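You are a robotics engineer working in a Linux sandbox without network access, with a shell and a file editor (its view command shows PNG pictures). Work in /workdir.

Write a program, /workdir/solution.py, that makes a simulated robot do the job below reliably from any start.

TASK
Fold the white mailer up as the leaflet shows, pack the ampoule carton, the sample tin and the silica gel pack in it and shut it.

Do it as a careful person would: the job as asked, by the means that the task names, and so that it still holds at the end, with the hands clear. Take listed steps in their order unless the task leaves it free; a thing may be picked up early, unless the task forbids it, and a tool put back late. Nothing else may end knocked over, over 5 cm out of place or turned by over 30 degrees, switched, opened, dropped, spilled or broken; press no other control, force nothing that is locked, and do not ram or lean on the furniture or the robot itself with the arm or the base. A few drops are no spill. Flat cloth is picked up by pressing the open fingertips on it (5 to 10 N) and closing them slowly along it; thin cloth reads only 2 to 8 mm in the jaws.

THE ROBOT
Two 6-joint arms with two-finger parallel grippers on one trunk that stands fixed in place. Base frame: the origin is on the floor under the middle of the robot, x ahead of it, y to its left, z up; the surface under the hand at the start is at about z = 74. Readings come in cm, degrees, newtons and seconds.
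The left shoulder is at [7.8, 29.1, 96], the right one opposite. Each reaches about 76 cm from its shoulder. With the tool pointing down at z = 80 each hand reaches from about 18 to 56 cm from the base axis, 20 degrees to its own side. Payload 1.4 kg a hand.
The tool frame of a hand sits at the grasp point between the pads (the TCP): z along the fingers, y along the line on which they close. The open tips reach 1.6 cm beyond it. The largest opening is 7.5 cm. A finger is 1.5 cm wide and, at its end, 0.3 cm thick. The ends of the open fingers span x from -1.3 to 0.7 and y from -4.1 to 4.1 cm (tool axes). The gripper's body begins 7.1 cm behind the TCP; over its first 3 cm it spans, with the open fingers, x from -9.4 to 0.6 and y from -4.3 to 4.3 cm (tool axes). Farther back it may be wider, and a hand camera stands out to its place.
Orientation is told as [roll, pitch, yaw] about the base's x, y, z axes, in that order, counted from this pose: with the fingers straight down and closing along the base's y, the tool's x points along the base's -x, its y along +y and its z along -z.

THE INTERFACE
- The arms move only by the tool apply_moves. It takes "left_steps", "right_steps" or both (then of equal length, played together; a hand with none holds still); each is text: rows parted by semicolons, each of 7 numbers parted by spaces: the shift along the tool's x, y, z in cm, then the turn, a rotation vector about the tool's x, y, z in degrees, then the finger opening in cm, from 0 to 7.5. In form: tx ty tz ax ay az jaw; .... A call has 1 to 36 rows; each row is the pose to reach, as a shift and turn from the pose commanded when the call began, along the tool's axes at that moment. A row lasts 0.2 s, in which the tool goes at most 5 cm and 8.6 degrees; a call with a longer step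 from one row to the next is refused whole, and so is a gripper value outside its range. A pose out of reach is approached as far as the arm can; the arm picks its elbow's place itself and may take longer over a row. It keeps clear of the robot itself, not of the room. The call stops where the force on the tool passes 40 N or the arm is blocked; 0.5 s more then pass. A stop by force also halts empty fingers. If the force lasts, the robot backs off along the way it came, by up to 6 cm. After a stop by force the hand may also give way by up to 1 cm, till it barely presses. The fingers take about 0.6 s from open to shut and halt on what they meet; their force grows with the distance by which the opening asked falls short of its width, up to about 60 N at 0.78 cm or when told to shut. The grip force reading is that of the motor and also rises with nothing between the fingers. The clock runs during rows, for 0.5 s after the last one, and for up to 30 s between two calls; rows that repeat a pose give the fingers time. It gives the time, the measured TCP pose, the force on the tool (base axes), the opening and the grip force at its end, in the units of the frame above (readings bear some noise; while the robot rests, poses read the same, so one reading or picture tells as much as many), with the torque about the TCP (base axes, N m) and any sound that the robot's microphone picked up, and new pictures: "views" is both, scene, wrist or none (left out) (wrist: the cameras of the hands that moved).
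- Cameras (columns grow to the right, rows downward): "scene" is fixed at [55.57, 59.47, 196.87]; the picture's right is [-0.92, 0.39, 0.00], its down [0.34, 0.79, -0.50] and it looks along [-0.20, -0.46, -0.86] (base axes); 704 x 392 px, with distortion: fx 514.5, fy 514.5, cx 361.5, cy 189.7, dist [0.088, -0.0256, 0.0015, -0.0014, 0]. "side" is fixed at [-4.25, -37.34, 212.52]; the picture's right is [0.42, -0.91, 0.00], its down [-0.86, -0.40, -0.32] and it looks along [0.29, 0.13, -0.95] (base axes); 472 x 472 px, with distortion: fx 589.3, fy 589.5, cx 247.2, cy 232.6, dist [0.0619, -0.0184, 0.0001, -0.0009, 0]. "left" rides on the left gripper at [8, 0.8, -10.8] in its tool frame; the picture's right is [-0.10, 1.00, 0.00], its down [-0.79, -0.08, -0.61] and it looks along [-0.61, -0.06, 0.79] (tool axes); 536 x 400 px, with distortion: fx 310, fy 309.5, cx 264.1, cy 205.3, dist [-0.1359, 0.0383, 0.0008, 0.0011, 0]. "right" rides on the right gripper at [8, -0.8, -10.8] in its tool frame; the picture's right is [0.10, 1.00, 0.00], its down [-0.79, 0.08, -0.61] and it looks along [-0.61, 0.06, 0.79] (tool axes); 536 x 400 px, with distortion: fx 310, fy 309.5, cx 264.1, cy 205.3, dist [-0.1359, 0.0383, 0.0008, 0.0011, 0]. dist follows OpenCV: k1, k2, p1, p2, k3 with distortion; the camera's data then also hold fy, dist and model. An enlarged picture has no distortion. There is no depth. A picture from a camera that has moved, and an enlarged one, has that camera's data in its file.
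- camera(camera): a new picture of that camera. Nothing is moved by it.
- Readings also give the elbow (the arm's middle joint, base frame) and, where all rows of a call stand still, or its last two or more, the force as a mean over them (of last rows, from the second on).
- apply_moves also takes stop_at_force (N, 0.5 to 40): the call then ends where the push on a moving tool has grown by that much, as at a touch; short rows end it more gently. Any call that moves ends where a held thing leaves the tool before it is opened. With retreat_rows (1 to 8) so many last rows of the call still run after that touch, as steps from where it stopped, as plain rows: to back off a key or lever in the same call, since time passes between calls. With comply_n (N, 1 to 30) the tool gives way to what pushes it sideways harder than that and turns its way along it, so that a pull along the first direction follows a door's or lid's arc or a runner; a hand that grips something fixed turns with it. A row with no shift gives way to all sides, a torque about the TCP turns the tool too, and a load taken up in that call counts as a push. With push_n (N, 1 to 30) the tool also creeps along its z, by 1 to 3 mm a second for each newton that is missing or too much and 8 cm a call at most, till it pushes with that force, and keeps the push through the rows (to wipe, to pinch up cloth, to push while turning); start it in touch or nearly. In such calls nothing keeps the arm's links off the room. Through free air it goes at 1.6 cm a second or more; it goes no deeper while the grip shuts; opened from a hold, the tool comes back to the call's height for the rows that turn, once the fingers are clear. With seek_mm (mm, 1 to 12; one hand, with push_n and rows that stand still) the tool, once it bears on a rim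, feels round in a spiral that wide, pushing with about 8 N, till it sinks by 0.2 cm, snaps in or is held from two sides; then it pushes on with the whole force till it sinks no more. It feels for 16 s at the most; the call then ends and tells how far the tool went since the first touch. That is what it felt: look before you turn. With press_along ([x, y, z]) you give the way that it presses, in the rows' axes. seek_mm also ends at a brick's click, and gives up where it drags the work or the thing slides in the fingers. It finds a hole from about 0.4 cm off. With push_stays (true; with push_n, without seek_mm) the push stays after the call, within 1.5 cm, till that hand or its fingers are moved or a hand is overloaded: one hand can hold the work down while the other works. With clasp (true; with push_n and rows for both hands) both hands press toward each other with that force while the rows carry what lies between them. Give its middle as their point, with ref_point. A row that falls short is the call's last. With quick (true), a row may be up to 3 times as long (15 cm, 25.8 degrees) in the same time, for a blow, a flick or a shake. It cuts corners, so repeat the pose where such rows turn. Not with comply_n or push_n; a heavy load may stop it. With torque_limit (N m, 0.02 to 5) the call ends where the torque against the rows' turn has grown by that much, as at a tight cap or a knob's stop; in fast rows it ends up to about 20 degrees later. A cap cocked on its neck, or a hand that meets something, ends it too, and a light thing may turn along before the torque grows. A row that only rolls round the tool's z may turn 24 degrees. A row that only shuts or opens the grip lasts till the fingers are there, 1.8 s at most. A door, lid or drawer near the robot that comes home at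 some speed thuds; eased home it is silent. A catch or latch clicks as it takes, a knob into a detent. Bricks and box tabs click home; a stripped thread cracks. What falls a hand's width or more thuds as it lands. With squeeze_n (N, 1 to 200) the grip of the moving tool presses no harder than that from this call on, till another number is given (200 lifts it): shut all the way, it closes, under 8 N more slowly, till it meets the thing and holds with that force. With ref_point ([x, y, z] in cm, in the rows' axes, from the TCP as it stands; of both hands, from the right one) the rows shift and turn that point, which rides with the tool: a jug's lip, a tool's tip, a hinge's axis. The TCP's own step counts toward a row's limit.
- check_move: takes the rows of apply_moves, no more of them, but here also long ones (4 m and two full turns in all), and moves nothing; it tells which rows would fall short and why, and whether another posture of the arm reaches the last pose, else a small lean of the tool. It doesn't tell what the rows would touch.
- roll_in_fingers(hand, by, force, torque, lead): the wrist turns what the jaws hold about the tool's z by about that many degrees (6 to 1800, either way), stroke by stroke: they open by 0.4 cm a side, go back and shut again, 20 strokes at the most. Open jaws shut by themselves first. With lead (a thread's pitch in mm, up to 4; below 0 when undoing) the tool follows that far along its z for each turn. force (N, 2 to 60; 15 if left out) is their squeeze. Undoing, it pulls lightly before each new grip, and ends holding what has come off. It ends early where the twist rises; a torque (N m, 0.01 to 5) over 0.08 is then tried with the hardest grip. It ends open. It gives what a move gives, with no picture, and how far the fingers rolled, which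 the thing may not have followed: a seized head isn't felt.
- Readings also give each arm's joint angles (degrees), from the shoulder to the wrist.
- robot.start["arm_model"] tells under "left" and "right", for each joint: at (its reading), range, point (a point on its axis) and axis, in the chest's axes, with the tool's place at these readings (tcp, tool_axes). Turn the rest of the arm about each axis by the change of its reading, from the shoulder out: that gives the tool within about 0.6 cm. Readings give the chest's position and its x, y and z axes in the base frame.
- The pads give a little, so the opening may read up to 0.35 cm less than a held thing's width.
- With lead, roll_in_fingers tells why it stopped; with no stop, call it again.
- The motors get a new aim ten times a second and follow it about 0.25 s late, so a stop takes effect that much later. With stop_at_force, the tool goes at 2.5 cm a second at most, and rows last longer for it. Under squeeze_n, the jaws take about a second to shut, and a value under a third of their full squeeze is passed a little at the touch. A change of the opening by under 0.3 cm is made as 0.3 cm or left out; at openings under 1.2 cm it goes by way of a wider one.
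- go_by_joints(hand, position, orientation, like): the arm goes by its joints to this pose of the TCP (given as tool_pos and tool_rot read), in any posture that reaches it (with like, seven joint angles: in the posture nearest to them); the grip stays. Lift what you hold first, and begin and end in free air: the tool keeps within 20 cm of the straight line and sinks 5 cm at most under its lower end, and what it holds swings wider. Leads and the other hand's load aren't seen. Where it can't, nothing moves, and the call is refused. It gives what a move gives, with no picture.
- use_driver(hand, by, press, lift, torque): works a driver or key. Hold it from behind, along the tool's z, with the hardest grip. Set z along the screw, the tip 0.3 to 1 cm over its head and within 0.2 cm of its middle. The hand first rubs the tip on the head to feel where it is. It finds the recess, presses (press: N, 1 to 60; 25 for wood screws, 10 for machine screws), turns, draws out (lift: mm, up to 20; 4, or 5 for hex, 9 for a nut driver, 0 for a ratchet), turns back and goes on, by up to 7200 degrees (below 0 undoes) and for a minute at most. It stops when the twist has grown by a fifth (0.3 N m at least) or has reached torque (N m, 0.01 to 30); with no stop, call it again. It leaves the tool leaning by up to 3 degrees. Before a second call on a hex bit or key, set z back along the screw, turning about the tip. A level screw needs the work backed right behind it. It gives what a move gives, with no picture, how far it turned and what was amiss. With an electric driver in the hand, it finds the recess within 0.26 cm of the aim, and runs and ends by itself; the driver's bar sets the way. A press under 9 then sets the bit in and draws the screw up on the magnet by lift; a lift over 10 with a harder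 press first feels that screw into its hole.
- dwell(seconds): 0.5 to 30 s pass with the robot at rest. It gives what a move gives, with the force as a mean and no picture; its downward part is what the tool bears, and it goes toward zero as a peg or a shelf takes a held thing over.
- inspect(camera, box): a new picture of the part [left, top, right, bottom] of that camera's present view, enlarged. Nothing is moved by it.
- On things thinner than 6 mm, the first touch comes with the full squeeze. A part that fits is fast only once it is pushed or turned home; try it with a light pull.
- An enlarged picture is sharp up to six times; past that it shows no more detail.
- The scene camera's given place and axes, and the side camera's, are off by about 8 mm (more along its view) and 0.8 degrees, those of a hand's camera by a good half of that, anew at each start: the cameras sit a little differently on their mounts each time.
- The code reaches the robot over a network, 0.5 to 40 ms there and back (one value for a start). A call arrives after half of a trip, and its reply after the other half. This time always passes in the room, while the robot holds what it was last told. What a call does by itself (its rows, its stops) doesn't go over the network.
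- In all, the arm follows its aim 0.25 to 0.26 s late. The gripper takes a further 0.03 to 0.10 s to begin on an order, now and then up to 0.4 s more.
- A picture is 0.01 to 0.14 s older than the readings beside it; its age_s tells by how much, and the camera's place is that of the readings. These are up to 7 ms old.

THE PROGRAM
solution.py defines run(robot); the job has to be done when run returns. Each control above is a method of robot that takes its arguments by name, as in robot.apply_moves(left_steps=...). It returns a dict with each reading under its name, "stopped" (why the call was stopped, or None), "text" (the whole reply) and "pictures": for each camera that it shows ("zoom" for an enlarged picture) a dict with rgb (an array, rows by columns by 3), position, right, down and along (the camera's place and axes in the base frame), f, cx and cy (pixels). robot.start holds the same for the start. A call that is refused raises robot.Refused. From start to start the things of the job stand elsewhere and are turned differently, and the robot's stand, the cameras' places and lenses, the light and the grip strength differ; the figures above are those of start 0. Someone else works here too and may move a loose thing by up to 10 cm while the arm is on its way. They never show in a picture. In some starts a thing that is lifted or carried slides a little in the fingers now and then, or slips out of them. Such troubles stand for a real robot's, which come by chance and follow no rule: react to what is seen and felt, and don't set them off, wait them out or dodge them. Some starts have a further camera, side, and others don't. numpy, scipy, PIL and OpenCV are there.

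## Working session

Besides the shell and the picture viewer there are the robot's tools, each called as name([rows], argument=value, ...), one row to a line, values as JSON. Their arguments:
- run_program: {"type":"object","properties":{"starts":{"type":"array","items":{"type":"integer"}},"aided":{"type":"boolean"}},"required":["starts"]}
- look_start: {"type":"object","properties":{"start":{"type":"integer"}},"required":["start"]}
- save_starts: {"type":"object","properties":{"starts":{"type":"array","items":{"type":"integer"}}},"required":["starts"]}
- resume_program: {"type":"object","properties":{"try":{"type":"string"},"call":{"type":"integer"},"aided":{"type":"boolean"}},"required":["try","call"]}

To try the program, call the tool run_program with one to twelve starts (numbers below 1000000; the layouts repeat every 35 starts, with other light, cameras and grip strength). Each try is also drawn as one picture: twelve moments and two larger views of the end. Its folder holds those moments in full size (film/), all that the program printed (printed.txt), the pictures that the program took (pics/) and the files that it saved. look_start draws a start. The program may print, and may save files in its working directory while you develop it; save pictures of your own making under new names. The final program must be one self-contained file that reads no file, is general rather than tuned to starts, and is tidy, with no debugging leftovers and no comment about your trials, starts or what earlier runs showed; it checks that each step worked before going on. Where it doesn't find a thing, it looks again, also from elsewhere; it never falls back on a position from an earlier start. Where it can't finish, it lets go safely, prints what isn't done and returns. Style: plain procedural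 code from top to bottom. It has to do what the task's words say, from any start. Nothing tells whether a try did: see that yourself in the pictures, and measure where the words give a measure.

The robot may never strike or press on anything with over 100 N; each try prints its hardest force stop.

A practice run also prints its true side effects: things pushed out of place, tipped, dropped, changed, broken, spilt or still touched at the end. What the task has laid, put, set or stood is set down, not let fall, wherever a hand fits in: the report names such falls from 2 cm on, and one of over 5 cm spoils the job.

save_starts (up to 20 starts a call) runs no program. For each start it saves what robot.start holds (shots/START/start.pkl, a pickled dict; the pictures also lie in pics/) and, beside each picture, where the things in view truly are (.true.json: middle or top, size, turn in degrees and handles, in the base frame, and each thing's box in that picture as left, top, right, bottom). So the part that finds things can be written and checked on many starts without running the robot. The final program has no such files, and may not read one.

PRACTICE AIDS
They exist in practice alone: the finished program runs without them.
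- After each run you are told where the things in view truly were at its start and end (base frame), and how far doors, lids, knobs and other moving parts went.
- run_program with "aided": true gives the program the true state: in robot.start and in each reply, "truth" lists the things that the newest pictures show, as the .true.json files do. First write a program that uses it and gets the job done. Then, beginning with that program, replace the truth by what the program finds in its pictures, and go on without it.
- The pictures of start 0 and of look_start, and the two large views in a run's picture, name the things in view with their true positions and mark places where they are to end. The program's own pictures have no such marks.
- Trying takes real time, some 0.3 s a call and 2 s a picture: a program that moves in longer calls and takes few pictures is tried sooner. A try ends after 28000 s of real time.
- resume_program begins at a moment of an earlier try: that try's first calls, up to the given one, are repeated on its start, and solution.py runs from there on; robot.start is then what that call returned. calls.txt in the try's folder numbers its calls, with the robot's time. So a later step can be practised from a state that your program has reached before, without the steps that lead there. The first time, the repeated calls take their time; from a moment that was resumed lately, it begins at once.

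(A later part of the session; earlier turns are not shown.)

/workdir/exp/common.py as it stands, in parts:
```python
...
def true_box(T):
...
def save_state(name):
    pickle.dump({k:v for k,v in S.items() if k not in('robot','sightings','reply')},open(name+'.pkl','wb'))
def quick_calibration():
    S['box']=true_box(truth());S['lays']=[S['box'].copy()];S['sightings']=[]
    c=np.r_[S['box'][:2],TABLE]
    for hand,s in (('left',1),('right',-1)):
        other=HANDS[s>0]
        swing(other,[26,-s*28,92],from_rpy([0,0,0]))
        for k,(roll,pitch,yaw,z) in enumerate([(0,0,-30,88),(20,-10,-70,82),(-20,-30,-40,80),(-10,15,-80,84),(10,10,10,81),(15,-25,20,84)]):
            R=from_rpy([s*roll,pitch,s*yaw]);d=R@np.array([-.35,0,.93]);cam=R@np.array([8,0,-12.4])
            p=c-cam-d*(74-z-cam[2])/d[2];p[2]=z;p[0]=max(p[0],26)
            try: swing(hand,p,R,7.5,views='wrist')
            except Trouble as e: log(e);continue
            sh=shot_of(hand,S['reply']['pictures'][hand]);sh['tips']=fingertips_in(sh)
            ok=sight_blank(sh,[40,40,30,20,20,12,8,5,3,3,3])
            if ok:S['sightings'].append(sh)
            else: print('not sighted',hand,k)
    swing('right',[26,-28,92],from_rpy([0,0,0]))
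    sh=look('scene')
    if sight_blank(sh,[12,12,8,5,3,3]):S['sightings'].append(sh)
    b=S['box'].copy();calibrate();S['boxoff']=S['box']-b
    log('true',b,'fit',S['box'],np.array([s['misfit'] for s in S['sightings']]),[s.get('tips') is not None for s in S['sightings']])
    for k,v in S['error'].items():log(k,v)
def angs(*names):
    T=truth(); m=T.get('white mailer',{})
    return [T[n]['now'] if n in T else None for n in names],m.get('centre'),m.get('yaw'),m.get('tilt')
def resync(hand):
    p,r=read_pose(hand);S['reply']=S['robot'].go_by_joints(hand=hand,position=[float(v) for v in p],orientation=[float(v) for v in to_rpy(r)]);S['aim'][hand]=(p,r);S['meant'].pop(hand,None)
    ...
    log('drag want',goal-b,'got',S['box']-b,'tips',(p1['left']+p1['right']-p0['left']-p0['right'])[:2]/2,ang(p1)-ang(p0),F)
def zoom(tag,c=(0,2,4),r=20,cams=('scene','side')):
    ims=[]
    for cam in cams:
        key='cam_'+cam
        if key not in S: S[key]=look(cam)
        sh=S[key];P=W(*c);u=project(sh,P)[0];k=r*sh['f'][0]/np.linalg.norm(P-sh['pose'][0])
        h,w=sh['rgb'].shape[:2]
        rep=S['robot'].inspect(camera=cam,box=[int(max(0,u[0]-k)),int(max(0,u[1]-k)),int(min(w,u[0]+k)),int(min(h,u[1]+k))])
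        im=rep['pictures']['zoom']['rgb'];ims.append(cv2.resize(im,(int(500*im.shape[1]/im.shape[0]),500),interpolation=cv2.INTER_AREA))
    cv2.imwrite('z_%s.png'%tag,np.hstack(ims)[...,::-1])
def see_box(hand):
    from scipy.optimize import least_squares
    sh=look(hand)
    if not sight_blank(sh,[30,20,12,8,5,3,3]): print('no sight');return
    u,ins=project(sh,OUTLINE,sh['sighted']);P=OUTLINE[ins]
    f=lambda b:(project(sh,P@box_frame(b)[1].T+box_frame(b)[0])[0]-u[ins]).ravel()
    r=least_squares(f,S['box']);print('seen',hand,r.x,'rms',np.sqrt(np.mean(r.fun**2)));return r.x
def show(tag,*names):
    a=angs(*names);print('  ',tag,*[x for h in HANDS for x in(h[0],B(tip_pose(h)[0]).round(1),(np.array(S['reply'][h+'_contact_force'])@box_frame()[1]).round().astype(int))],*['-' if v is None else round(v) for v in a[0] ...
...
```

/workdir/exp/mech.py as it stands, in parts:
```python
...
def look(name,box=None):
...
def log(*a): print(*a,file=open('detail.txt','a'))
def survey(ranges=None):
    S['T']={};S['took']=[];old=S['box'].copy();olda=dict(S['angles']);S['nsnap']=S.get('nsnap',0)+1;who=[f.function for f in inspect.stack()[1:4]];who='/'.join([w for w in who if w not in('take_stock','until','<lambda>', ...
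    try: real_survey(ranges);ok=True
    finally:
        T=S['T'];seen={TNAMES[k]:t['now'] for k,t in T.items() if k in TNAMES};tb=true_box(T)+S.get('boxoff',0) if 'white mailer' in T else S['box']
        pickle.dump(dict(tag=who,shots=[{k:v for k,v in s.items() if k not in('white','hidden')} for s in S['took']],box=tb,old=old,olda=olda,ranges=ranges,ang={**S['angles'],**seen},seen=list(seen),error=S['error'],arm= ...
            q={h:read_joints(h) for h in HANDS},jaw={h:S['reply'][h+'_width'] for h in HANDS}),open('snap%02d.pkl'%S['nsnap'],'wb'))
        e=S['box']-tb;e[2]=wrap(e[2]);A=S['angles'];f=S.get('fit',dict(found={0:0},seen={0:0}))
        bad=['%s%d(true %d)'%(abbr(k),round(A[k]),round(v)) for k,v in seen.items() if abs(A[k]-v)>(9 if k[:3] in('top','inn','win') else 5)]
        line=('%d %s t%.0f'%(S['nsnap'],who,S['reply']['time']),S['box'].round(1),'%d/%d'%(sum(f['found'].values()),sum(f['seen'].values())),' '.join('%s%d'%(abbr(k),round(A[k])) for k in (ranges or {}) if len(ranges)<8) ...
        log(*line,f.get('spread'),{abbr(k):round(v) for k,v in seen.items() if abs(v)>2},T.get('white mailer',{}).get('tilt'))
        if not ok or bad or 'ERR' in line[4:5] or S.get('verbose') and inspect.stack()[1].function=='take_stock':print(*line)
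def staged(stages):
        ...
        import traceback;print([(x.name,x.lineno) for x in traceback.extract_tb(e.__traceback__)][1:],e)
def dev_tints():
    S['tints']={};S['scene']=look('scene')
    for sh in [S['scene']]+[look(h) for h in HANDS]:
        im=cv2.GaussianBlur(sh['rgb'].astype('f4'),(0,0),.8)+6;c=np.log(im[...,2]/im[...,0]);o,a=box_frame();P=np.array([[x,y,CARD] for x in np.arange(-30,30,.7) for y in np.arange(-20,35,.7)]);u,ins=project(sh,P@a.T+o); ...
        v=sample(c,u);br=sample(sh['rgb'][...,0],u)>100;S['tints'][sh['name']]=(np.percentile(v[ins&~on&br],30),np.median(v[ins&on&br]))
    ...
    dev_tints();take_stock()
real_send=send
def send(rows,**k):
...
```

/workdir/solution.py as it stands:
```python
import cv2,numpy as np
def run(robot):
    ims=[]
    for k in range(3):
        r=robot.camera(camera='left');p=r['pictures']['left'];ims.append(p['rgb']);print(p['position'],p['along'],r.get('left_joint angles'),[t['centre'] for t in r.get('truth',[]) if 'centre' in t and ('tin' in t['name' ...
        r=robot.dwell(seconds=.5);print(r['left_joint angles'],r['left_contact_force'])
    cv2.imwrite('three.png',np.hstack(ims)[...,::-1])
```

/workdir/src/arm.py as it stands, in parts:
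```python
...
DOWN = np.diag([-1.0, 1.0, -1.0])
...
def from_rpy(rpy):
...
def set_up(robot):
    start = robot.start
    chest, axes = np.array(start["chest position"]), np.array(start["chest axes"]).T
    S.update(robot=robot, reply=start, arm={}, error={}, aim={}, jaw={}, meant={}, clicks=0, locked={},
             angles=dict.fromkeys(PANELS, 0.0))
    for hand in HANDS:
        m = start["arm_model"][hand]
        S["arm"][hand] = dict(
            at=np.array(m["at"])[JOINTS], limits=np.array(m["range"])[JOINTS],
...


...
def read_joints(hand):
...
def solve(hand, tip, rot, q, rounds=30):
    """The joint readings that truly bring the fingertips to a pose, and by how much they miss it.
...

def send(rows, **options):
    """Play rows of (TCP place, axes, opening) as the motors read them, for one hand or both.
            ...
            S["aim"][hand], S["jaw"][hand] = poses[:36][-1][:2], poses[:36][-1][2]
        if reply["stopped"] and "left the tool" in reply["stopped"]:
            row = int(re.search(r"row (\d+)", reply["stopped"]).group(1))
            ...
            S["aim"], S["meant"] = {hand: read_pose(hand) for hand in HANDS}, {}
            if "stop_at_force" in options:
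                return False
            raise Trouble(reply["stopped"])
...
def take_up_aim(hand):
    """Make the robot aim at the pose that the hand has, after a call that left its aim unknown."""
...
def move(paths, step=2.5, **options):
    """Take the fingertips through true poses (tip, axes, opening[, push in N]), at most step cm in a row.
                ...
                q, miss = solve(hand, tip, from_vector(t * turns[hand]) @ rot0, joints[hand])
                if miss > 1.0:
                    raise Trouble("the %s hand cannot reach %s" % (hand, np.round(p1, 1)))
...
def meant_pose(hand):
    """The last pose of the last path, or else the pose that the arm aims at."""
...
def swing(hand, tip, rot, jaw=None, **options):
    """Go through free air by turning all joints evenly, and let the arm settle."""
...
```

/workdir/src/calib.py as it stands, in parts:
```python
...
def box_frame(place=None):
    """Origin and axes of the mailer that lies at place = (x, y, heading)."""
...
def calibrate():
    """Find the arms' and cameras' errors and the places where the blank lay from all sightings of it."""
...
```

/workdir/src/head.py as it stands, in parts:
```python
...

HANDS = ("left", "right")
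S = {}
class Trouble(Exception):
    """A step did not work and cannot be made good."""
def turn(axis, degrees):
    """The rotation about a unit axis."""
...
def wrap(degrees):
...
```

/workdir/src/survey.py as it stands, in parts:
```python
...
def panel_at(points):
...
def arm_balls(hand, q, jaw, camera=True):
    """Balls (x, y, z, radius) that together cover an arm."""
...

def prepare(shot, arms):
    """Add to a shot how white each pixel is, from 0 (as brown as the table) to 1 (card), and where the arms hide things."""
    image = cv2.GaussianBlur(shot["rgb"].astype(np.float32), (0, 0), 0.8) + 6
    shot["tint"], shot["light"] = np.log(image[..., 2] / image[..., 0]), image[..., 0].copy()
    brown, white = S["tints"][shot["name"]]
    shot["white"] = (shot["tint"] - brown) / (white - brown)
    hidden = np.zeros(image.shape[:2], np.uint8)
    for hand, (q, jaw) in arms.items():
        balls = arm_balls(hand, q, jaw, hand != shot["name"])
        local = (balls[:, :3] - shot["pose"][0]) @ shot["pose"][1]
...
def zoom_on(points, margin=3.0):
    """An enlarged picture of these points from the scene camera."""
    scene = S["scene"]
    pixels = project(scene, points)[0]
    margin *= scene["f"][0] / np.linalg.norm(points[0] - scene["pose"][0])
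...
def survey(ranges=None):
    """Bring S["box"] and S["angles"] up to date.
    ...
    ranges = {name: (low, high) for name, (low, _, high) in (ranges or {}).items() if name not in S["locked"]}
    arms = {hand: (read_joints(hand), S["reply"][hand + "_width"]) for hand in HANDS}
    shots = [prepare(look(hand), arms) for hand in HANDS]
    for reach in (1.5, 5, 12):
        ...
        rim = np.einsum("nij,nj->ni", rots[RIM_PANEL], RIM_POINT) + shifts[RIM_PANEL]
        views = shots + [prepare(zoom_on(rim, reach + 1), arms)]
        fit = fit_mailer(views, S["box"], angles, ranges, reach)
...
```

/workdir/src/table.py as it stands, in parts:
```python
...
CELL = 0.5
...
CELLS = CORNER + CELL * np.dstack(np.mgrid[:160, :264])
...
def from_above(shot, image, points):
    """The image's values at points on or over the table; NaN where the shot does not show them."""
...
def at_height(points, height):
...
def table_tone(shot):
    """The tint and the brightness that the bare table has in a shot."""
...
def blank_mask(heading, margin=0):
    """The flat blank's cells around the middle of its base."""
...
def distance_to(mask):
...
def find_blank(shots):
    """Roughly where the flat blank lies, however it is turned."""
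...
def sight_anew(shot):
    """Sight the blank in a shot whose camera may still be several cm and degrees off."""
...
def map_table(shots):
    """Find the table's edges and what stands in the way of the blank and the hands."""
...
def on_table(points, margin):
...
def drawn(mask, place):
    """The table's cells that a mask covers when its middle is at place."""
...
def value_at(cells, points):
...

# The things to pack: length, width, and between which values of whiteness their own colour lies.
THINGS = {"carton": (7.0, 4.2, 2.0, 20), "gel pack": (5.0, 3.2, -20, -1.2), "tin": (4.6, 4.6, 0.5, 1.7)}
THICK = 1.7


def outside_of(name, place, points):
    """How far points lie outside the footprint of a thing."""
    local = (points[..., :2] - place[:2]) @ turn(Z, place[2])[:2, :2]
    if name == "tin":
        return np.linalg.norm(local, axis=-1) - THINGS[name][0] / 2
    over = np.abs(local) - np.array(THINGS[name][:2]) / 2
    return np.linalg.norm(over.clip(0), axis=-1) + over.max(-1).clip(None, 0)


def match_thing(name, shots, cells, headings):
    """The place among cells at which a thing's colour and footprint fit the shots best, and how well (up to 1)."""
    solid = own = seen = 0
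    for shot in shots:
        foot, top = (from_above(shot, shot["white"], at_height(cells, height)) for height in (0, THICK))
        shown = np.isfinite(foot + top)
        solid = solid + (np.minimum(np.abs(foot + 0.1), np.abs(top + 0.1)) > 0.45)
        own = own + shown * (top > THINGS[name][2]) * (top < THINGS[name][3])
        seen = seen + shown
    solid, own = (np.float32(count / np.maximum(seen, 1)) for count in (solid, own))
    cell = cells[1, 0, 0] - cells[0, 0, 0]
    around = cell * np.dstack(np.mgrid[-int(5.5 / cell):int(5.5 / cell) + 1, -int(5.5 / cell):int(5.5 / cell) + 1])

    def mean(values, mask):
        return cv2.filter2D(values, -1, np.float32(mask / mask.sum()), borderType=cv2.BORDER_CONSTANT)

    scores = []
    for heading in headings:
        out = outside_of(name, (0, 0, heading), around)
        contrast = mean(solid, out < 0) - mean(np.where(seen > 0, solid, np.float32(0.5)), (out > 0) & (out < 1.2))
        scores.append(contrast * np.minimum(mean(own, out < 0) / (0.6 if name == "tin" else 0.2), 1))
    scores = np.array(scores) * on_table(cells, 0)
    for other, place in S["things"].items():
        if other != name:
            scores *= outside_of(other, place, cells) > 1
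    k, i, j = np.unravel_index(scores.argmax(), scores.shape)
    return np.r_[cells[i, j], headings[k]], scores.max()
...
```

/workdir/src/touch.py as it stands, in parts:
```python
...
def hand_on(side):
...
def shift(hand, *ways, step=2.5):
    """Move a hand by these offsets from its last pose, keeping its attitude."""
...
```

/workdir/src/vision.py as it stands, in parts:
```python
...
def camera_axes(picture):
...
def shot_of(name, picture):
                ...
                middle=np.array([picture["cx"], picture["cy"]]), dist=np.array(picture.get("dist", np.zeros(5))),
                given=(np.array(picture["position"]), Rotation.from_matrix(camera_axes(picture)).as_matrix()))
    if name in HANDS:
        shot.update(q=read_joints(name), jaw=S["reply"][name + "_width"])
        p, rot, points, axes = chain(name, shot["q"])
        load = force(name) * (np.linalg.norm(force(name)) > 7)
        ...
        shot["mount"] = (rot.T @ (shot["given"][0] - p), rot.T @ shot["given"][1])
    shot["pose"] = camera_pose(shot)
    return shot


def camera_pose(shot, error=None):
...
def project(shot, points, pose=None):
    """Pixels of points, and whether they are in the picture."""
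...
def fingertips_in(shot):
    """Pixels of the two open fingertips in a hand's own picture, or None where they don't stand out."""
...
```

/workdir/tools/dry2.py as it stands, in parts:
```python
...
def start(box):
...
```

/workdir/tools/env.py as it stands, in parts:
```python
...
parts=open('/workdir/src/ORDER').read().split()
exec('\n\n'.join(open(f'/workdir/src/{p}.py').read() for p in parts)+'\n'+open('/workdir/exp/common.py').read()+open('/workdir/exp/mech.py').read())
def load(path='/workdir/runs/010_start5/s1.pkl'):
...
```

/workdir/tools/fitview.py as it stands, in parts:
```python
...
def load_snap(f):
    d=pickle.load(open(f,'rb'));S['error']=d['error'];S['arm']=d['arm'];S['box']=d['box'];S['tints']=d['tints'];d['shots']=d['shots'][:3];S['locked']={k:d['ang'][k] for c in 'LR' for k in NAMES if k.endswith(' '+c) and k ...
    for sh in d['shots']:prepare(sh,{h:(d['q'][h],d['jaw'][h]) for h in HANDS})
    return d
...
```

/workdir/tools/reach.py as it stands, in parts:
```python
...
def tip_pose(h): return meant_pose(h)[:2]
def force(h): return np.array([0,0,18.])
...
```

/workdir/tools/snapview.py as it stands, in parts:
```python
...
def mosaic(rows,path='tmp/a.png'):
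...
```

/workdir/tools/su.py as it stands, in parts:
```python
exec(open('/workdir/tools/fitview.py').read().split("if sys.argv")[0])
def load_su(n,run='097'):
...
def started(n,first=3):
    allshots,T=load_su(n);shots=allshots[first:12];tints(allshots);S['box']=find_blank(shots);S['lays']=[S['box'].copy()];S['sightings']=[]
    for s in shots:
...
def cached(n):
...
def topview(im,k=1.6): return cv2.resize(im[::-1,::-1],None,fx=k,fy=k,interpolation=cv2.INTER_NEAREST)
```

```bash
cd /workdir; python3 - <<'E'
p='/workdir/src/table.py';s=open(p).read()
i=s.index("# The things to pack")
s=s[:i]+'''# The things to pack: length, width, and between which values of whiteness their own colour lies.
THINGS = {"carton": (7.0, 4.2, 2.0, 20), "gel pack": (5.0, 3.2, -20, -1.2), "tin": (4.6, 4.6, 0.5, 1.7)}
THICK = 1.7


def outside_of(name, place, points):
    """How far points lie outside the footprint of a thing."""
    local = (points[..., :2] - place[:2]) @ turn(Z, place[2])[:2, :2]
    if name == "tin":
        return np.linalg.norm(local, axis=-1) - THINGS[name][0] / 2
    over = np.abs(local) - np.array(THINGS[name][:2]) / 2
    return np.linalg.norm(over.clip(0), axis=-1) + over.max(-1).clip(None, 0)


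def patch_of(middle, reach, cell):
    count = int(reach / cell)
    return np.asarray(middle)[:2] + cell * np.dstack(np.mgrid[-count:count + 1, -count:count + 1])


def match_thing(name, shots, cells, headings):
    """The place among cells at which a thing's colour and footprint fit the shots best, and how well (up to 1)."""
    solid = own = seen = 0
    for shot in shots:
        foot, top = (from_above(shot, shot["white"], at_height(cells, height)) for height in (0, THICK))
        foot = top if name == "tin" else foot  # its bright side mirrors the table
        shown = np.isfinite(foot + top)
        solid = solid + (np.minimum(np.abs(foot + 0.1), np.abs(top + 0.1)) > 0.45)
        own = own + shown * (top > THINGS[name][2]) * (top < THINGS[name][3])
        seen = seen + shown
    solid, own = (np.float32(count / np.maximum(seen, 1)) for count in (solid, own))

    def mean(values, mask):
        return cv2.filter2D(values, -1, np.float32(mask / mask.sum()), borderType=cv2.BORDER_CONSTANT)

    scores, around = [], patch_of((0, 0), 5.5, cells[1, 0, 0] - cells[0, 0, 0])
    for heading in headings:
        out = outside_of(name, (0, 0, heading), around)
        contrast = mean(solid, out < 0) - mean(np.where(seen > 0, solid, np.float32(0.6)), (out > 0) & (out < 1.2))
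        scores.append(contrast * (mean(own, out < 0) * contrast.clip(0) if name == "tin" else (5 * mean(own, out < 0)).clip(0, 1)))
    scores = np.array(scores) * on_table(cells, 0) * (value_at(S["room"], cells) > 0)
    for other, place in S["things"].items():
        if other != name:
            scores *= outside_of(other, place, cells) > 1
    k, i, j = np.unravel_index(scores.argmax(), scores.shape)
    return np.r_[cells[i, j], headings[k]], scores.max()


def find_thing(name, shots):
    """Bring a thing's place in S["things"] up to date. Gives whether the shots show it."""
    place, _ = match_thing(name, shots, CELLS, np.arange(0, 1 if name == "tin" else 180, 15))
    headings = place[2] + (np.zeros(1) if name == "tin" else np.arange(-21, 22, 1.5))
    place, fit = match_thing(name, shots, patch_of(place, 7, 0.1), headings)
    S["fit_"] = fit
    if fit > 0.45:
        S["things"][name] = place
    return fit > 0.45
'''
open(p,'w').write(s)
E
sed -i 's/^mosaic.*//' tmp/s4.py; python3 tmp/s4.py | awk 'NR%5==4'
```

```text
    [0.1 0.  0. ] 0.76 [0.2 0.  0. ] 0.71 [-0.  -0.1  0. ] 0.64 
    [-0.   0.2  0. ] 0.66 [-0.   0.2  0. ] 0.19 [-0.   0.4  0. ] 0.72 
    [-0.   0.1  0. ] 0.73 [ 3.1 -1.2  0. ] 0.56 [0.2 0.1 0. ] 0.74 
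    [-0.2  0.1  0. ] 0.76 [-0.  0.  0.] 0.88 [-0.2  0.2  0. ] 0.71 
    [-0.  0.  0.] 0.77 [ 0.1 -0.1  0. ] 0.85 [-0.  0.  0.] 0.26 
    [-0.2  0.1  0. ] 0.63 [-0.1 -0.3  0. ] 0.85 [-0.1  0.1  0. ] 0.69 
    [-0.1  0.2  0. ] 0.67 [-1.2  0.4  0. ] 0.47 [-0.3  0.5  0. ] 0.57 
    [0.  0.2 0. ] 0.59 [ 0.  -0.1  0. ] 0.83 [0.  0.2 0. ] 0.20 
```

```bash
cd /workdir; python3 - <<'E'
p='/workdir/src/table.py';s=open(p).read()
s=s.replace('"tin": (4.6, 4.6, 0.5, 1.7)','"tin": (4.6, 4.6, 0.45, 2.5)').replace('''    S["fit_"] = fit
    if fit > 0.45:
        S["things"][name] = place
    return fit > 0.45
''','''    if fit > 0.4:
        S["things"][name] = place
    return fit > 0.4
''')
open(p,'w').write(s)
p='/workdir/src/survey.py';s=open(p).read()
s=s.replace('''def prepare(shot, arms):
    """Add to a shot how white each pixel is, from 0 (as brown as the table) to 1 (card), and where the arms hide things."""
    image = cv2.GaussianBlur(shot["rgb"].astype(np.float32), (0, 0), 0.8) + 6
    shot["tint"], shot["light"] = np.log(image[..., 2] / image[..., 0]), image[..., 0].copy()
    brown, white = S["tints"][shot["name"]]
    shot["white"] = (shot["tint"] - brown) / (white - brown)
    hidden = np.zeros(image.shape[:2], np.uint8)
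    for hand, (q, jaw) in arms.items():
''','''def prepare(shot):
    """Add to a shot how white each pixel is, from 0 (as brown as the table) to 1 (card), and where the arms hide things."""
    image = cv2.GaussianBlur(shot["rgb"].astype(np.float32), (0, 0), 0.8) + 6
    shot["tint"], shot["light"] = np.log(image[..., 2] / image[..., 0]), image[..., 0].copy()
    shot["white"] = (shot["tint"] - S["tints"].get(shot["name"], 0)) / 0.42
    shot["pose"] = camera_pose(shot)
    hidden = np.zeros(image.shape[:2], np.uint8)
    for hand, (q, jaw) in shot["arms"].items():
''').replace('''    arms = {hand: (read_joints(hand), S["reply"][hand + "_width"]) for hand in HANDS}
    shots = [prepare(look(hand), arms) for hand in HANDS]''','''    shots = [look(hand) for hand in HANDS]''').replace("prepare(zoom_on(rim, reach + 1), arms)","zoom_on(rim, reach + 1)").replace('''    scene = S["scene"]
    pixels = project(scene, points)[0]''','''    scene = S["scene"]
    pixels = project(scene, points, camera_pose(scene))[0]''')
open(p,'w').write(s)
p='/workdir/src/vision.py';s=open(p).read()
s=s.replace('''                given=(np.array(picture["position"]), Rotation.from_matrix(camera_axes(picture)).as_matrix()))
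    if name in HANDS:
        shot.update(q=read_joints(name), jaw=S["reply"][name + "_width"])
''','''                given=(np.array(picture["position"]), Rotation.from_matrix(camera_axes(picture)).as_matrix()),
                arms={hand: (read_joints(hand), S["reply"][hand + "_width"]) for hand in HANDS})
    if name in HANDS:
        shot["q"], shot["jaw"] = shot["arms"][name]
''').replace('''    shot["pose"] = camera_pose(shot)
    return shot
''','''    return prepare(shot)
''')
open(p,'w').write(s)
p='/workdir/src/arm.py';s=open(p).read()
s=s.replace('''clicks=0, locked={},
             angles=dict.fromkeys(PANELS, 0.0))''','''clicks=0, locked={},
             angles=dict.fromkeys(PANELS, 0.0), tints={}, things={}, packed=[], lays=[], sightings=[])''').replace("if miss > 1.0:","if miss > 1.5:")
s=s.replace('''def send(rows, **options):''','''def send(rows, carrying=False, **options):''').replace('''if reply["stopped"] and "left the tool" in reply["stopped"]:''','''if reply["stopped"] and "left the tool" in reply["stopped"] and not carrying:''').replace('''            if "stop_at_force" in options:
                return False''','''            if "stop_at_force" in options and "left the tool" not in reply["stopped"]:
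                return False''')
open(p,'w').write(s)
p='/workdir/exp/mech.py';s=open(p).read()
s=s.replace("if k not in('white','hidden')","if k not in('white','hidden','tint','light')");i=s.index("def dev_tints");j=s.index("real_send=send");s=s[:i]+s[j:]
open(p,'w').write(s)
p='/workdir/tools/fitview.py';s=open(p).read()
s=s.replace("prepare(sh,{h:(d['q'][h],d['jaw'][h]) for h in HANDS})","prepare(sh)");open(p,'w').write(s)
p='/workdir/exp/common.py';s=open(p).read()
for a,b in (("def quick_calibration","def angs"),("def resync","def zoom(tag"),("def see_box","def show(")):s=s[:s.index(a)]+s[s.index(b):]
s=s.replace("if k not in('robot','sightings','reply')}","if k not in('robot','reply','took','shots')}|{'sightings':[{k:v for k,v in s.items() if k not in('rgb','white','hidden','tint','light')}|{'rgb':np.zeros((400,536,0))} for s in S['sightings']]}")
open(p,'w').write(s)
E
cat > src/arrange.py <<'E'
# ---------------------------------------------------------------- getting to know the place
# Poses from which the left hand looks over the table: fingertips, [roll, pitch, yaw] and opening.
VIEWS = [((27, 28, 100), (0, 10, 0), 7.5), ((36, 30, 100), (0, -18, 5), 0), ((34, 17, 97), (5, -12, -35), 7.5),
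         ((38, 20, 92), (22, -5, -75), 7.5), ((30, 22, 96), (-10, 0, 20), 0), ((38, 12, 99), (0, -15, -20), 0)]


def go_to_view(side, number, jaw=None):
    tip, rpy, opening = VIEWS[number]
    swing(hand_on(side), np.multiply(tip, (1, -side, 1)), from_rpy(np.multiply(rpy, (-side, 1, -side))),
          opening if jaw is None else jaw)


def look_around(views):
    """Pictures from the scene camera with the hands out of its way, and from each hand at these views."""
    for side in (-1, 1):
        go_to_view(side, 0)
    S["scene"] = look("scene")
    shots = [S["scene"]]
    for side in (-1, 1):
        for number in views:
            go_to_view(side, number)
            shots.append(look(hand_on(side)))
        go_to_view(side, 0)
    return shots


def add_sightings(shots):
    """Calibrate anew with those of the shots that show the flat blank. Gives how many of them each camera took."""
    S["lays"].append(S["box"].copy())
    sighted = [shot for shot in shots if sight_anew(shot)]
    for shot in sighted:
        if shot.get("jaw", 0) > 7:
            shot["tips"] = fingertips_in(shot)
    S["sightings"] += sighted
    calibrate()
    return [sum(shot["name"] == name and shot["misfit"] < 3 for shot in sighted) for name in CAMERAS]


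def get_bearings():
    """Learn the table's colour, find the blank, calibrate on it, map the table and find the things to pack."""
    shots = []
    for views in ((0, 1, 2, 3), (4, 5, 2, 3)):
        new = look_around(views)
        shots += new
        for name in CAMERAS:
            S["tints"][name] = np.median([table_tone(shot)[0] for shot in shots if shot["name"] == name])
        S["box"] = find_blank([prepare(shot) for shot in new])
        if min(add_sightings(new) - np.array([2, 2, 1])) >= 0:
            map_table([prepare(shot) for shot in shots])
            if all([find_thing(name, new) for name in THINGS]):
                return
    raise Trouble("the mailer and the three things to pack were not all found")


def calibrate_closely():
    """Look at the flat blank from nearby, with the wrists turned in many ways."""
    shots = []
    for side in (-1, 1):
        go_to_view(-side, 0)
        for roll, pitch, yaw, z in ((0, 0, -30, 88), (20, -10, -70, 82), (-20, -30, -40, 80), (-10, 15, -80, 84),
                                    (10, 10, 10, 81), (15, -25, 20, 84)):
            rot = from_rpy([-side * roll, pitch, -side * yaw])
            gaze, eye = rot @ (-0.35, 0, 0.93), rot @ (8, 0, -12.4)
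            tip = W(0, 0, 0) - eye - gaze * (TABLE - z - eye[2]) / gaze[2]
            tip[0] = max(tip[0], 26)
            if is_free(hand_on(side), tip, rot, 7.5):
                swing(hand_on(side), tip, rot, 7.5)
                shots.append(look(hand_on(side)))
    go_to_view(1, 0)
    if min(add_sightings(shots + [look("scene")])[:2]) < 3:
        raise Trouble("the blank could not be made out from nearby")


def is_free(hand, tip, rot, jaw):
    """Whether a hand reaches this pose and keeps off the robot's shelf and off what stands on the table."""
    way = tip - S["arm"][hand]["points"][0]
    bearing, heading = np.degrees(np.arctan2((way[1], -rot[1, 0]), (way[0], -rot[0, 0])))
    q, miss = solve(hand, tip, rot, np.array([-bearing, 40, 80, 40, 90, np.clip(wrap(heading - bearing), -100, 100)]))
    balls = arm_balls(hand, q, jaw)
    x, _, z, radius = balls.T
    return miss < 0.05 and not (((x - radius < 15.3) & (z - radius < 86))
                                | ((value_at(S["room"], balls) < radius + 0.5) & (z - radius < TABLE + 27))).any()


# ---------------------------------------------------------------- picking up and setting down
def hand_for(name):
    return "right" if name == "gel pack" else "left"


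def grip_pose(place, heading, lean, bank=0, floor=0):
    """The fingertips' pose on a thing that lies at place, floor cm above the table."""
    rot = turn(Z, heading) @ turn(X, bank) @ turn(Y, -lean) @ DOWN
    return np.r_[place[:2], TABLE + floor + 0.95 + 0.007 * abs(lean) + 0.04 * abs(bank)] + 0.6 * rot[:, 2], rot


def can_grip(name, place, *attitude):
    tip, rot = grip_pose(place, *attitude)
    fingers = tip + np.outer((-3.6, -2.6, 2.6, 3.6), rot[:, 1])
    return (all(outside_of(other, spot, fingers).min() > 0.8 for other, spot in S["things"].items() if other != name)
            and all(is_free(hand_for(name), tip - back * rot[:, 2], rot, 7.5) for back in (0, 7)))


def choose_grip(name, turns):
    """The handiest grip on a thing: by how much the hand is turned from its long side, its lean and its bank."""
    place = S["things"][name]
    way = place[:2] - S["arm"][hand_for(name)]["points"][0, :2]
    askew = place[2] - np.degrees(np.arctan2(way[1], way[0]))
    grips = [(wrap(askew + turned), turned, lean, bank) for turned in (range(0, 360, 20) if name == "tin" else turns)
             for lean in range(-15, 41, 5) for bank in (0, 9, -9) if abs(wrap(askew + turned)) < 125]
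    for _, turned, lean, bank in sorted(grips, key=lambda grip: abs(grip[0]) / 3 + abs(grip[2] - 16) + 4 * abs(grip[3])):
        if can_grip(name, place, place[2] + turned, lean, bank):
            return turned, lean, bank
    return None


def seek(name):
    """Find a thing that is not where it was."""
    for views in ((0, 1), (2, 4, 5)):
        if find_thing(name, look_around(views)):
            return
    raise Trouble("the %s is nowhere to be seen" % name)


def width_across(name, turned):
    return THINGS[name][turned % 180 == 0]


def pick_up(name, turns):
    """Look at a thing from close by, grip it and lift it a little. Gives the grip."""
    hand = hand_for(name)
    for _ in range(6):
        grip = choose_grip(name, turns)
        if grip is None:
            raise Trouble("the %s lies where it cannot be gripped" % name)
        before, width = S["things"][name], width_across(name, grip[0])
        tip, rot = grip_pose(before, before[2] + grip[0], *grip[1:])
        swing(hand, tip - 7 * rot[:, 2], rot, 7.5)
        if not find_thing(name, [look(hand)]):
            seek(name)
            continue
        place = S["things"][name]
        place[2] = before[2] + wrap(2 * (place[2] - before[2])) / 2
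        if np.abs((place - before) / (1.5, 1.5, 8)).max() > 1:
            continue
        tip, rot = grip_pose(place, place[2] + grip[0], *grip[1:])
        move({hand: [(tip - 2.5 * rot[:, 2], rot, 7.5)]}, step=1.5)
        move({hand: [(tip, rot, 7.5)]}, step=0.5, stop_at_force=15)
        move({hand: [(tip, rot, 0)] * 2}, squeeze_n=25)
        if abs(S["reply"][hand + "_width"] - width + 0.1) < 0.45:
            return grip
        let_go(hand, 7.5)
    raise Trouble("the %s could not be gripped" % name)


def let_go(hand, jaw):
    p, rot = meant_pose(hand)[:2]
    move({hand: [(p, rot, jaw)] * 3}, squeeze_n=200)
    shift(hand, -2.5 * rot[:, 2], -8 * rot[:, 2], step=1.2)


def carry(name, path, step=1.5, **options):
    """Take the held thing through poses (tip, axes)."""
    hand = hand_for(name)
    move({hand: [(tip, rot, 0) for tip, rot in path]}, step=step, carrying=True, **options)
    if S["reply"][hand + "_width"] < 2.5:
        raise Trouble("the %s slipped out of the fingers" % name)


def set_down(name, tip, rot):
    hand = hand_for(name)
    carry(name, [(tip + 1.2 * Z, rot)], 1)
    carry(name, [(tip - 0.1 * Z, rot)], 0.3, stop_at_force=10)
    let_go(hand, S["reply"][hand + "_width"] + 0.9)


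def move_aside(name, unwanted):
    """Put a thing at the spot where it is least in the way, unless it would gain little by that."""
    length, width = THINGS[name][:2]
    shape = outside_of(name, (0, 0, 90 * (name == "gel pack")), patch_of((0, 0), 4, CELL)) < 0.3
    taken = drawn(blank_mask(S["box"][2], 1.5), S["box"]) | (S["room"] < 3) | ~on_table(CELLS, 0.3)
    for other, place in S["things"].items():
        taken |= (outside_of(other, place, CELLS) < 2.5) & (other != name)
    home = (37, -35 if name == "gel pack" else 35)
    cost = (maximum_filter(unwanted + 99 * taken + 0.4 * ~on_table(CELLS, 2), footprint=shape)
            + 0.03 * np.linalg.norm(CELLS - home, axis=2))
    now = unwanted[outside_of(name, S["things"][name], CELLS) < 0.3].max()
    better = np.nonzero(cost[::2, ::2] < now - 1)
    spots = CELLS[::2, ::2][better][np.argsort(cost[::2, ::2][better])]
    hand = hand_for(name)
    spots = spots[(np.abs(np.linalg.norm(spots - S["arm"][hand]["points"][0, :2], axis=1) - 37) < 13) & (spots[:, 0] > 28)]
    if not len(spots):
        return False
    turned, lean, bank = pick_up(name, (90, 270) if name == "gel pack" else (0, 180))
    spot = next((spot for spot in spots[:60] if can_grip(name, spot, 0, lean)), None)
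    if spot is None:
        raise Trouble("there is no room for the %s" % name)
    start, (tip, rot) = meant_pose(hand), grip_pose(spot, 0, lean)
    carry(name, [(start[0] + 3.5 * Z, start[1]), (tip + 3.5 * Z, rot)])
    set_down(name, tip, rot)
    S["things"][name] = np.r_[spot, -turned]
    find_thing(name, [look(hand)])
    return True


# ---------------------------------------------------------------- sliding the blank to where it can be folded
def rim_of_blank(places):
    """Points round the flat blank, for places of any shape (..., 3)."""
    a, rim = np.radians(places[..., 2:]), OUTLINE[::4]
    return np.stack([places[..., :1] + np.cos(a) * rim[:, 0] - np.sin(a) * rim[:, 1],
                     places[..., 1:2] + np.sin(a) * rim[:, 0] + np.cos(a) * rim[:, 1]], -1)


def work_place():
    """Where both hands reach all creases, the front wall lies on the table and there is room on both sides."""
    places = np.array([(max(38.3, S["edges"][0, 0] + 10.3), y, -85.5) for y in np.arange(-4, 7.1, 0.5)])
    room = np.minimum(*(value_at(S["room"], rim_of_blank(places + drift)).min(1) for drift in (0, (0.3, -0.5, -6))))
    cost = 0.1 * np.abs(places[:, 1]) + (3 - room).clip(0) + 0.5 * (40 + places[:, 1] - S["edges"][1, 1]).clip(0)
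    return places[cost.argmin()]


def plan_slide(goal):
    """Places that lead the blank to goal, clear of what stands about, on the table and, if it can, clear of the things."""
    places = goal + np.moveaxis(np.mgrid[-10:21, -28:24, 0:360:6], 0, -1)
    rim = rim_of_blank(places)
    danger = 20 * (3.5 - np.minimum(S["room"], CELLS[..., 0] - 14.5).clip(0, 3.5)) ** 2
    for name, place in S["things"].items():
        danger += 2 * (outside_of(name, place, CELLS) < 2.5)
    middle = rim[..., 0].mean(-1)
    cost = 1 + value_at(danger, rim).max(-1) + 5 * (S["edges"][0, 0] + 9 - middle).clip(0) + 0.2 * (middle - 46).clip(0)
    steps = [step for step in np.mgrid[-1:2, -1:2, -1:2].reshape(3, -1).T if step.any()]
    cost[[0, -1]] = cost[:, [0, -1]] = np.inf
    left = np.full(cost.shape, np.inf)
    left[10, 28, 0] = 0
    for _ in range(70):
        for step in steps:
            left = np.minimum(left, np.roll(left, -step, (0, 1, 2)) + cost * np.linalg.norm(step * (1, 1, 1.5)))
    cell = np.round((S["box"] - places[0, 0, 0]) / (1, 1, 6)).astype(int)
    cell = np.r_[np.clip(cell[:2], 1, np.array(cost.shape[:2]) - 2), cell[2] % 60]
    path = [places[tuple(cell)]]
    while left[tuple(cell)] > 0:
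        cell = min(((cell + step) % cost.shape for step in steps), key=lambda near: left[tuple(near)])
        path.append(places[tuple(cell)])
    return path


def slide(change):
    """Press on the blank with both shut hands and slide it by change = (x, y, turn). The pads creep, so they go farther."""
    middle, twist = W(0, 0, CARD), 1.8 * change[2] + np.clip(2 * change[2], -2, 2)

    def pose(centre, side, part):
        way = np.r_[change[:2], 0] + (turn(Z, change[2]) - np.eye(3)) @ (centre - middle)
        way *= 1.4 + 0.5 / max(np.linalg.norm(way), 0.5)
        tip = centre + part * way - turn(Z, twist * (part - 0.5)) @ Y * side * 10.5
        return tip, from_rpy([0, -np.interp(tip[0], [28, 36, 45, 54], [-2, 12, 14, 30]), 20 * side]), 0

    def fit_to_press(centre):
        tips = np.array([[pose(centre, side, part)[0] for side in (-1, 1)] for part in (0, 1)])
        slid = (box_frame(S["box"] + change)[0] - tips[1]) @ -box_frame(S["box"] + change)[1]
        on_card = all((panel_at(point + patch_of((0, 0), 1.6, 0.8)) >= 0).mean() > 0.75 for point in (*B(tips[0])[:, :2], *slid[:, :2]))
        return on_card and on_table(tips[..., :2], 1.5).all() and all(
            is_free(hand_on(side), *pose(centre, side, part)) for side in (-1, 1) for part in (0, 1))

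    centres = at_height(patch_of(middle, 16, 1), CARD).reshape(-1, 3)
    centres = centres[np.argsort(np.linalg.norm((centres - middle) * 0.4, axis=1) + np.linalg.norm(centres[:, :2] - (38, 0), axis=1))]
    centre = next(filter(fit_to_press, centres), None)
    if centre is None:
        raise Trouble("the hands find no hold on the blank")

    def both(*stations, **options):
        move({hand_on(side): [(pose(centre, side, part)[0] + up * Z, *pose(centre, side, part)[1:]) for part, up in stations]
              for side in (-1, 1)}, **options)

    both((0, 6), (0, 1.2))
    both((0, -0.1), step=0.3)
    both(*[(part, -0.1) for part in np.r_[0, 0, np.linspace(0, 1, 5), 1, 1]], step=0.7, push_n=4,
         press_along=(S["aim"]["left"][1].T @ -Z).tolist())
    both((1, 7))
    for hand in HANDS:
        take_up_aim(hand)
    S["box"] = S["box"] + change
    S["box"][2] = wrap(S["box"][2])


def make_room():
    """Slide the blank to the work place, and put the things aside that would be in the way."""
    goal, sliding = work_place(), False
    reserved = distance_to(np.any([drawn(blank_mask(goal[2] - drift), goal + (drift / 10, 0, 0)) for drift in (0, 8, 16)], 0))
    for _ in range(40):
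        path = plan_slide(goal)
        changes = [np.r_[place[:2] - S["box"][:2], wrap(place[2] - S["box"][2])] for place in path]
        count = next((i for i, change in enumerate(changes) if i > 1 and np.abs(change / (4.5, 4.5, 20)).max() > 1), len(path))
        swept = [drawn(blank_mask(place[2]), place) for place in path]
        unwanted = (6 - reserved).clip(0) + sum((2.5 - distance_to(np.any(part, 0))).clip(0) for part in (swept, swept[:count]))
        if any(move_aside(name, unwanted) for name in THINGS):
            sliding = False
            for side in (-1, 1):
                go_to_view(side, 0)
        elif np.abs(changes[-1] / (0.6, 1, 3)).max() < 1:
            return
        else:
            if not sliding:
                for side in (-1, 1):
                    swing(hand_on(side), (33, -14 * side, 88), from_rpy([0, -12, 20 * side]), 0)
            sliding = True
            slide(changes[count - 1])
            survey()
    raise Trouble("the blank did not come to its place")
E
sed -i 's/^HANDS = ("left", "right")/HANDS = ("left", "right")\nCAMERAS = (*HANDS, "scene")/' src/head.py
echo "head model arm vision calib touch survey table arrange fold lid steps" > src/ORDER
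cat > tmp/s7.py <<'E'
exec(open('/workdir/tools/su.py').read())
rows=[]
for n in (8,4,10,13,20,25,6,9):
    shots,T=cached(n);goal=work_place();t=time.time();path=plan_slide(goal);print(n,goal,len(path),round(time.time()-t,1),[tuple(p.round().astype(int).tolist()) for p in path[::4]])
    print('   room',[round(float(value_at(np.minimum(S['room'],CELLS[...,0]-14.5),rim_of_blank(p)).min()),1) for p in path[::2]])
    sw=np.any([drawn(blank_mask(p[2]),p) for p in path],0)
    im=np.dstack([on_table(CELLS,0)*255,(S['room']>0)*160,sw*150+drawn(blank_mask(goal[2]),goal)*105]).astype('u1')
    for k,p in S['things'].items():im[outside_of(k,p,CELLS)<0]=(0,0,255)
    rows.append(topview(im,1.6))
mosaic([rows[:4],rows[4:]])
E
python3 tmp/s7.py
```

```text
8 [ 40.8   0.  -85.5] 10 1.7 [(43, -9, -74), (40, -5, -74), (41, -1, -80)]
   room [4.0, 6.0, 7.4, 8.0, 9.5]
4 [ 38.3   7.  -85.5] 8 1.2 [(31, 14, 262), (35, 10, -86)]
   room [3.5, 6.0, 7.9, 5.5]
10 [ 40.3   0.  -85.5] 27 1.3 [(46, -13, 136), (42, -9, 160), (41, -9, 184), (41, -9, 208), (37, -8, 232), (36, -6, 256), (38, -2, -86)]
   room [2.8, 5.4, 5.0, 4.0, 3.5, 3.5, 4.0, 4.0, 5.0, 5.0, 7.5, 10.0, 11.0, 13.0]
13 [ 38.3   0.  -85.5] 30 1.8 [(56, -2, 130), (52, -4, 148), (48, 0, 160), (44, 0, 172), (41, 3, 196), (41, 3, 220), (38, 0, 244), (38, 0, 268)]
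   room [1.6, 4.5, 4.0, 4.7, 4.8, 4.9, 4.8, 4.5, 3.5, 3.3, 3.2, 3.2, 5.0, 7.3, 9.8]
20 [ 38.3  -3.  -85.5] 26 2.0 [(35, -2, 148), (39, 2, 154), (42, 1, 172), (41, -2, 196), (40, -3, 220), (38, -3, 244), (38, -3, 268)]
   room [-2.0, 0.5, 2.5, 4.0, 5.0, 4.5, 3.5, 3.5, 3.8, 4.5, 8.0, 9.5, 11.0]
25 [ 38.3  -2.5 -85.5] 26 1.6 [(46, -22, 22), (42, -18, 4), (40, -16, -20), (38, -14, -44), (37, -12, -68), (38, -8, -86), (38, -4, -86)]
   room [2.1, 4.3, 4.5, 5.0, 3.0, 3.7, 4.0, 6.0, 7.0, 10.0, 11.0, 11.0, 11.0]
6 [ 38.3   3.5 -85.5] 28 1.3 [(34, 6, 202), (38, 10, 178), (41, 14, 184), (41, 16, 202), (42, 14, 226), (42, 10, 244), (38, 6, 268)]
   room [-3.5, -1.5, 1.0, 3.0, 3.2, 3.2, 3.5, 3.2, 4.0, 4.0, 3.5, 4.5, 6.5, 4.5]
9 [ 38.3   4.  -85.5] 8 1.2 [(36, 11, 256), (38, 7, -86)]
   room [7.5, 8.9, 8.8, 6.8]
```

View /workdir/tmp/a.png

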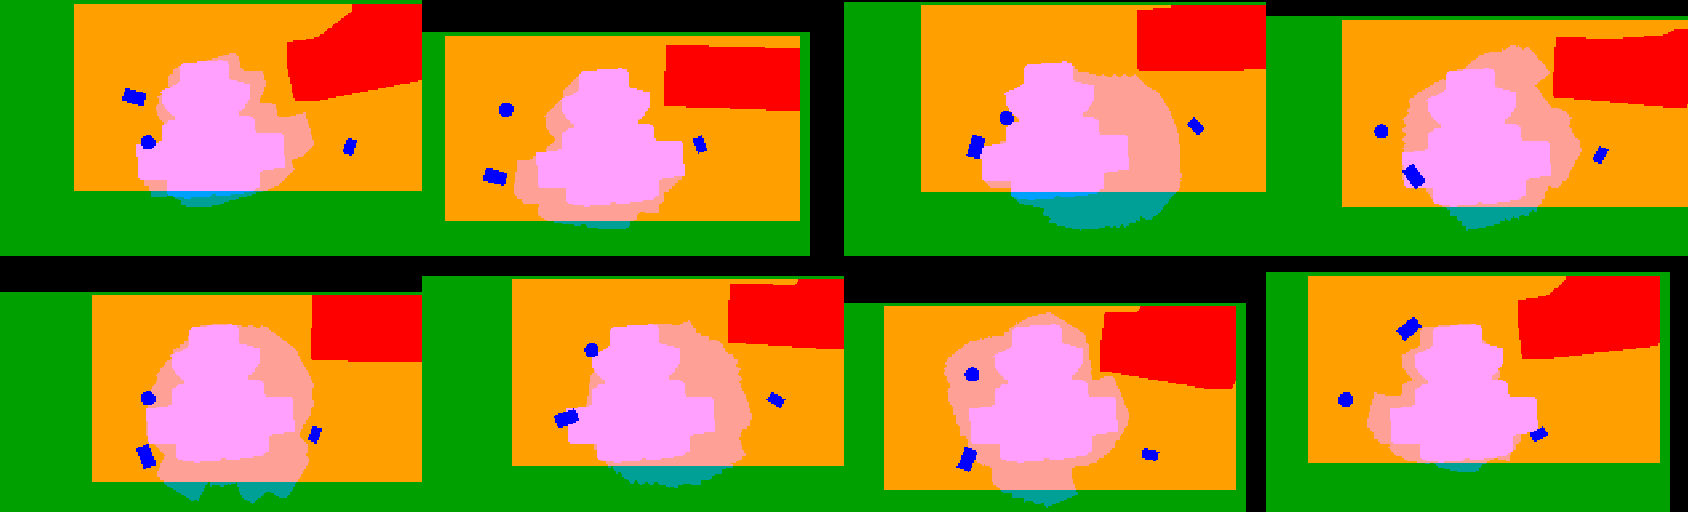

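```bash
cd /workdir; sed -i 's/CELLS\[..., 0\] - 14.5)/CELLS[..., 0] - 9)/' src/arrange.py
cat >> exp/mech.py <<'E'
TN={'carton':'ampoule carton','tin':'sample tin','gel pack':'silica gel pack'}
def spy(name,show=lambda a,r:r):
    f=globals()[name]
    def g(*a,**k):
        try:r=f(*a,**k)
        except Trouble as e:log('  ',name,'TROUBLE',e);raise
        log('  ',name,'t%.0f'%S['reply']['time'],show(a,r));return r
    globals()[name]=g
def thing_err(a,r):
    T=S.get('T',{}).get(TN[a[0]]);p=S['things'].get(a[0])
    if T is None or p is None:return a[0],r,p
    e=p-np.r_[T['centre'][:2],T['yaw']]-S.get('boxoff',0);e[2]=0 if a[0]=='tin' else (e[2]+90)%180-90
    return '%s %s %s err %s tilt %s'%(a[0],r,p.round(1),e.round(1),T.get('tilt'))
def after_cal(a,r):
    if 'white mailer' in S.get('T',{}):S['boxoff']=S['box']-true_box(S['T']);S['boxoff'][2]=wrap(S['boxoff'][2])
    return '%s off %s misfit %s'%(r,S.get('boxoff'),np.array([s['misfit'] for s in S['sightings']]).round(1))
spy('find_thing',thing_err);spy('add_sightings',after_cal);spy('work_place',lambda a,r:(r,S['edges'].ravel()));spy('slide',lambda a,r:a[0]);spy('pick_up',lambda a,r:(a[0],r,S['reply'][hand_for(a[0])+'_width'],float(tip_pose(hand_for(a[0]))[0][2].round(2)),force(hand_for(a[0]))))
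spy('set_down',lambda a,r:(a[0],a[1]));spy('seek',lambda a,r:a)
E
cat > exp/a1.py <<'E'
def run(robot):
    set_up(robot);staged([get_bearings,make_room,calibrate_closely]);print(S['box'],S['things'])
E
python3 build.py exp/a1.py
```

```text
(no output)
```

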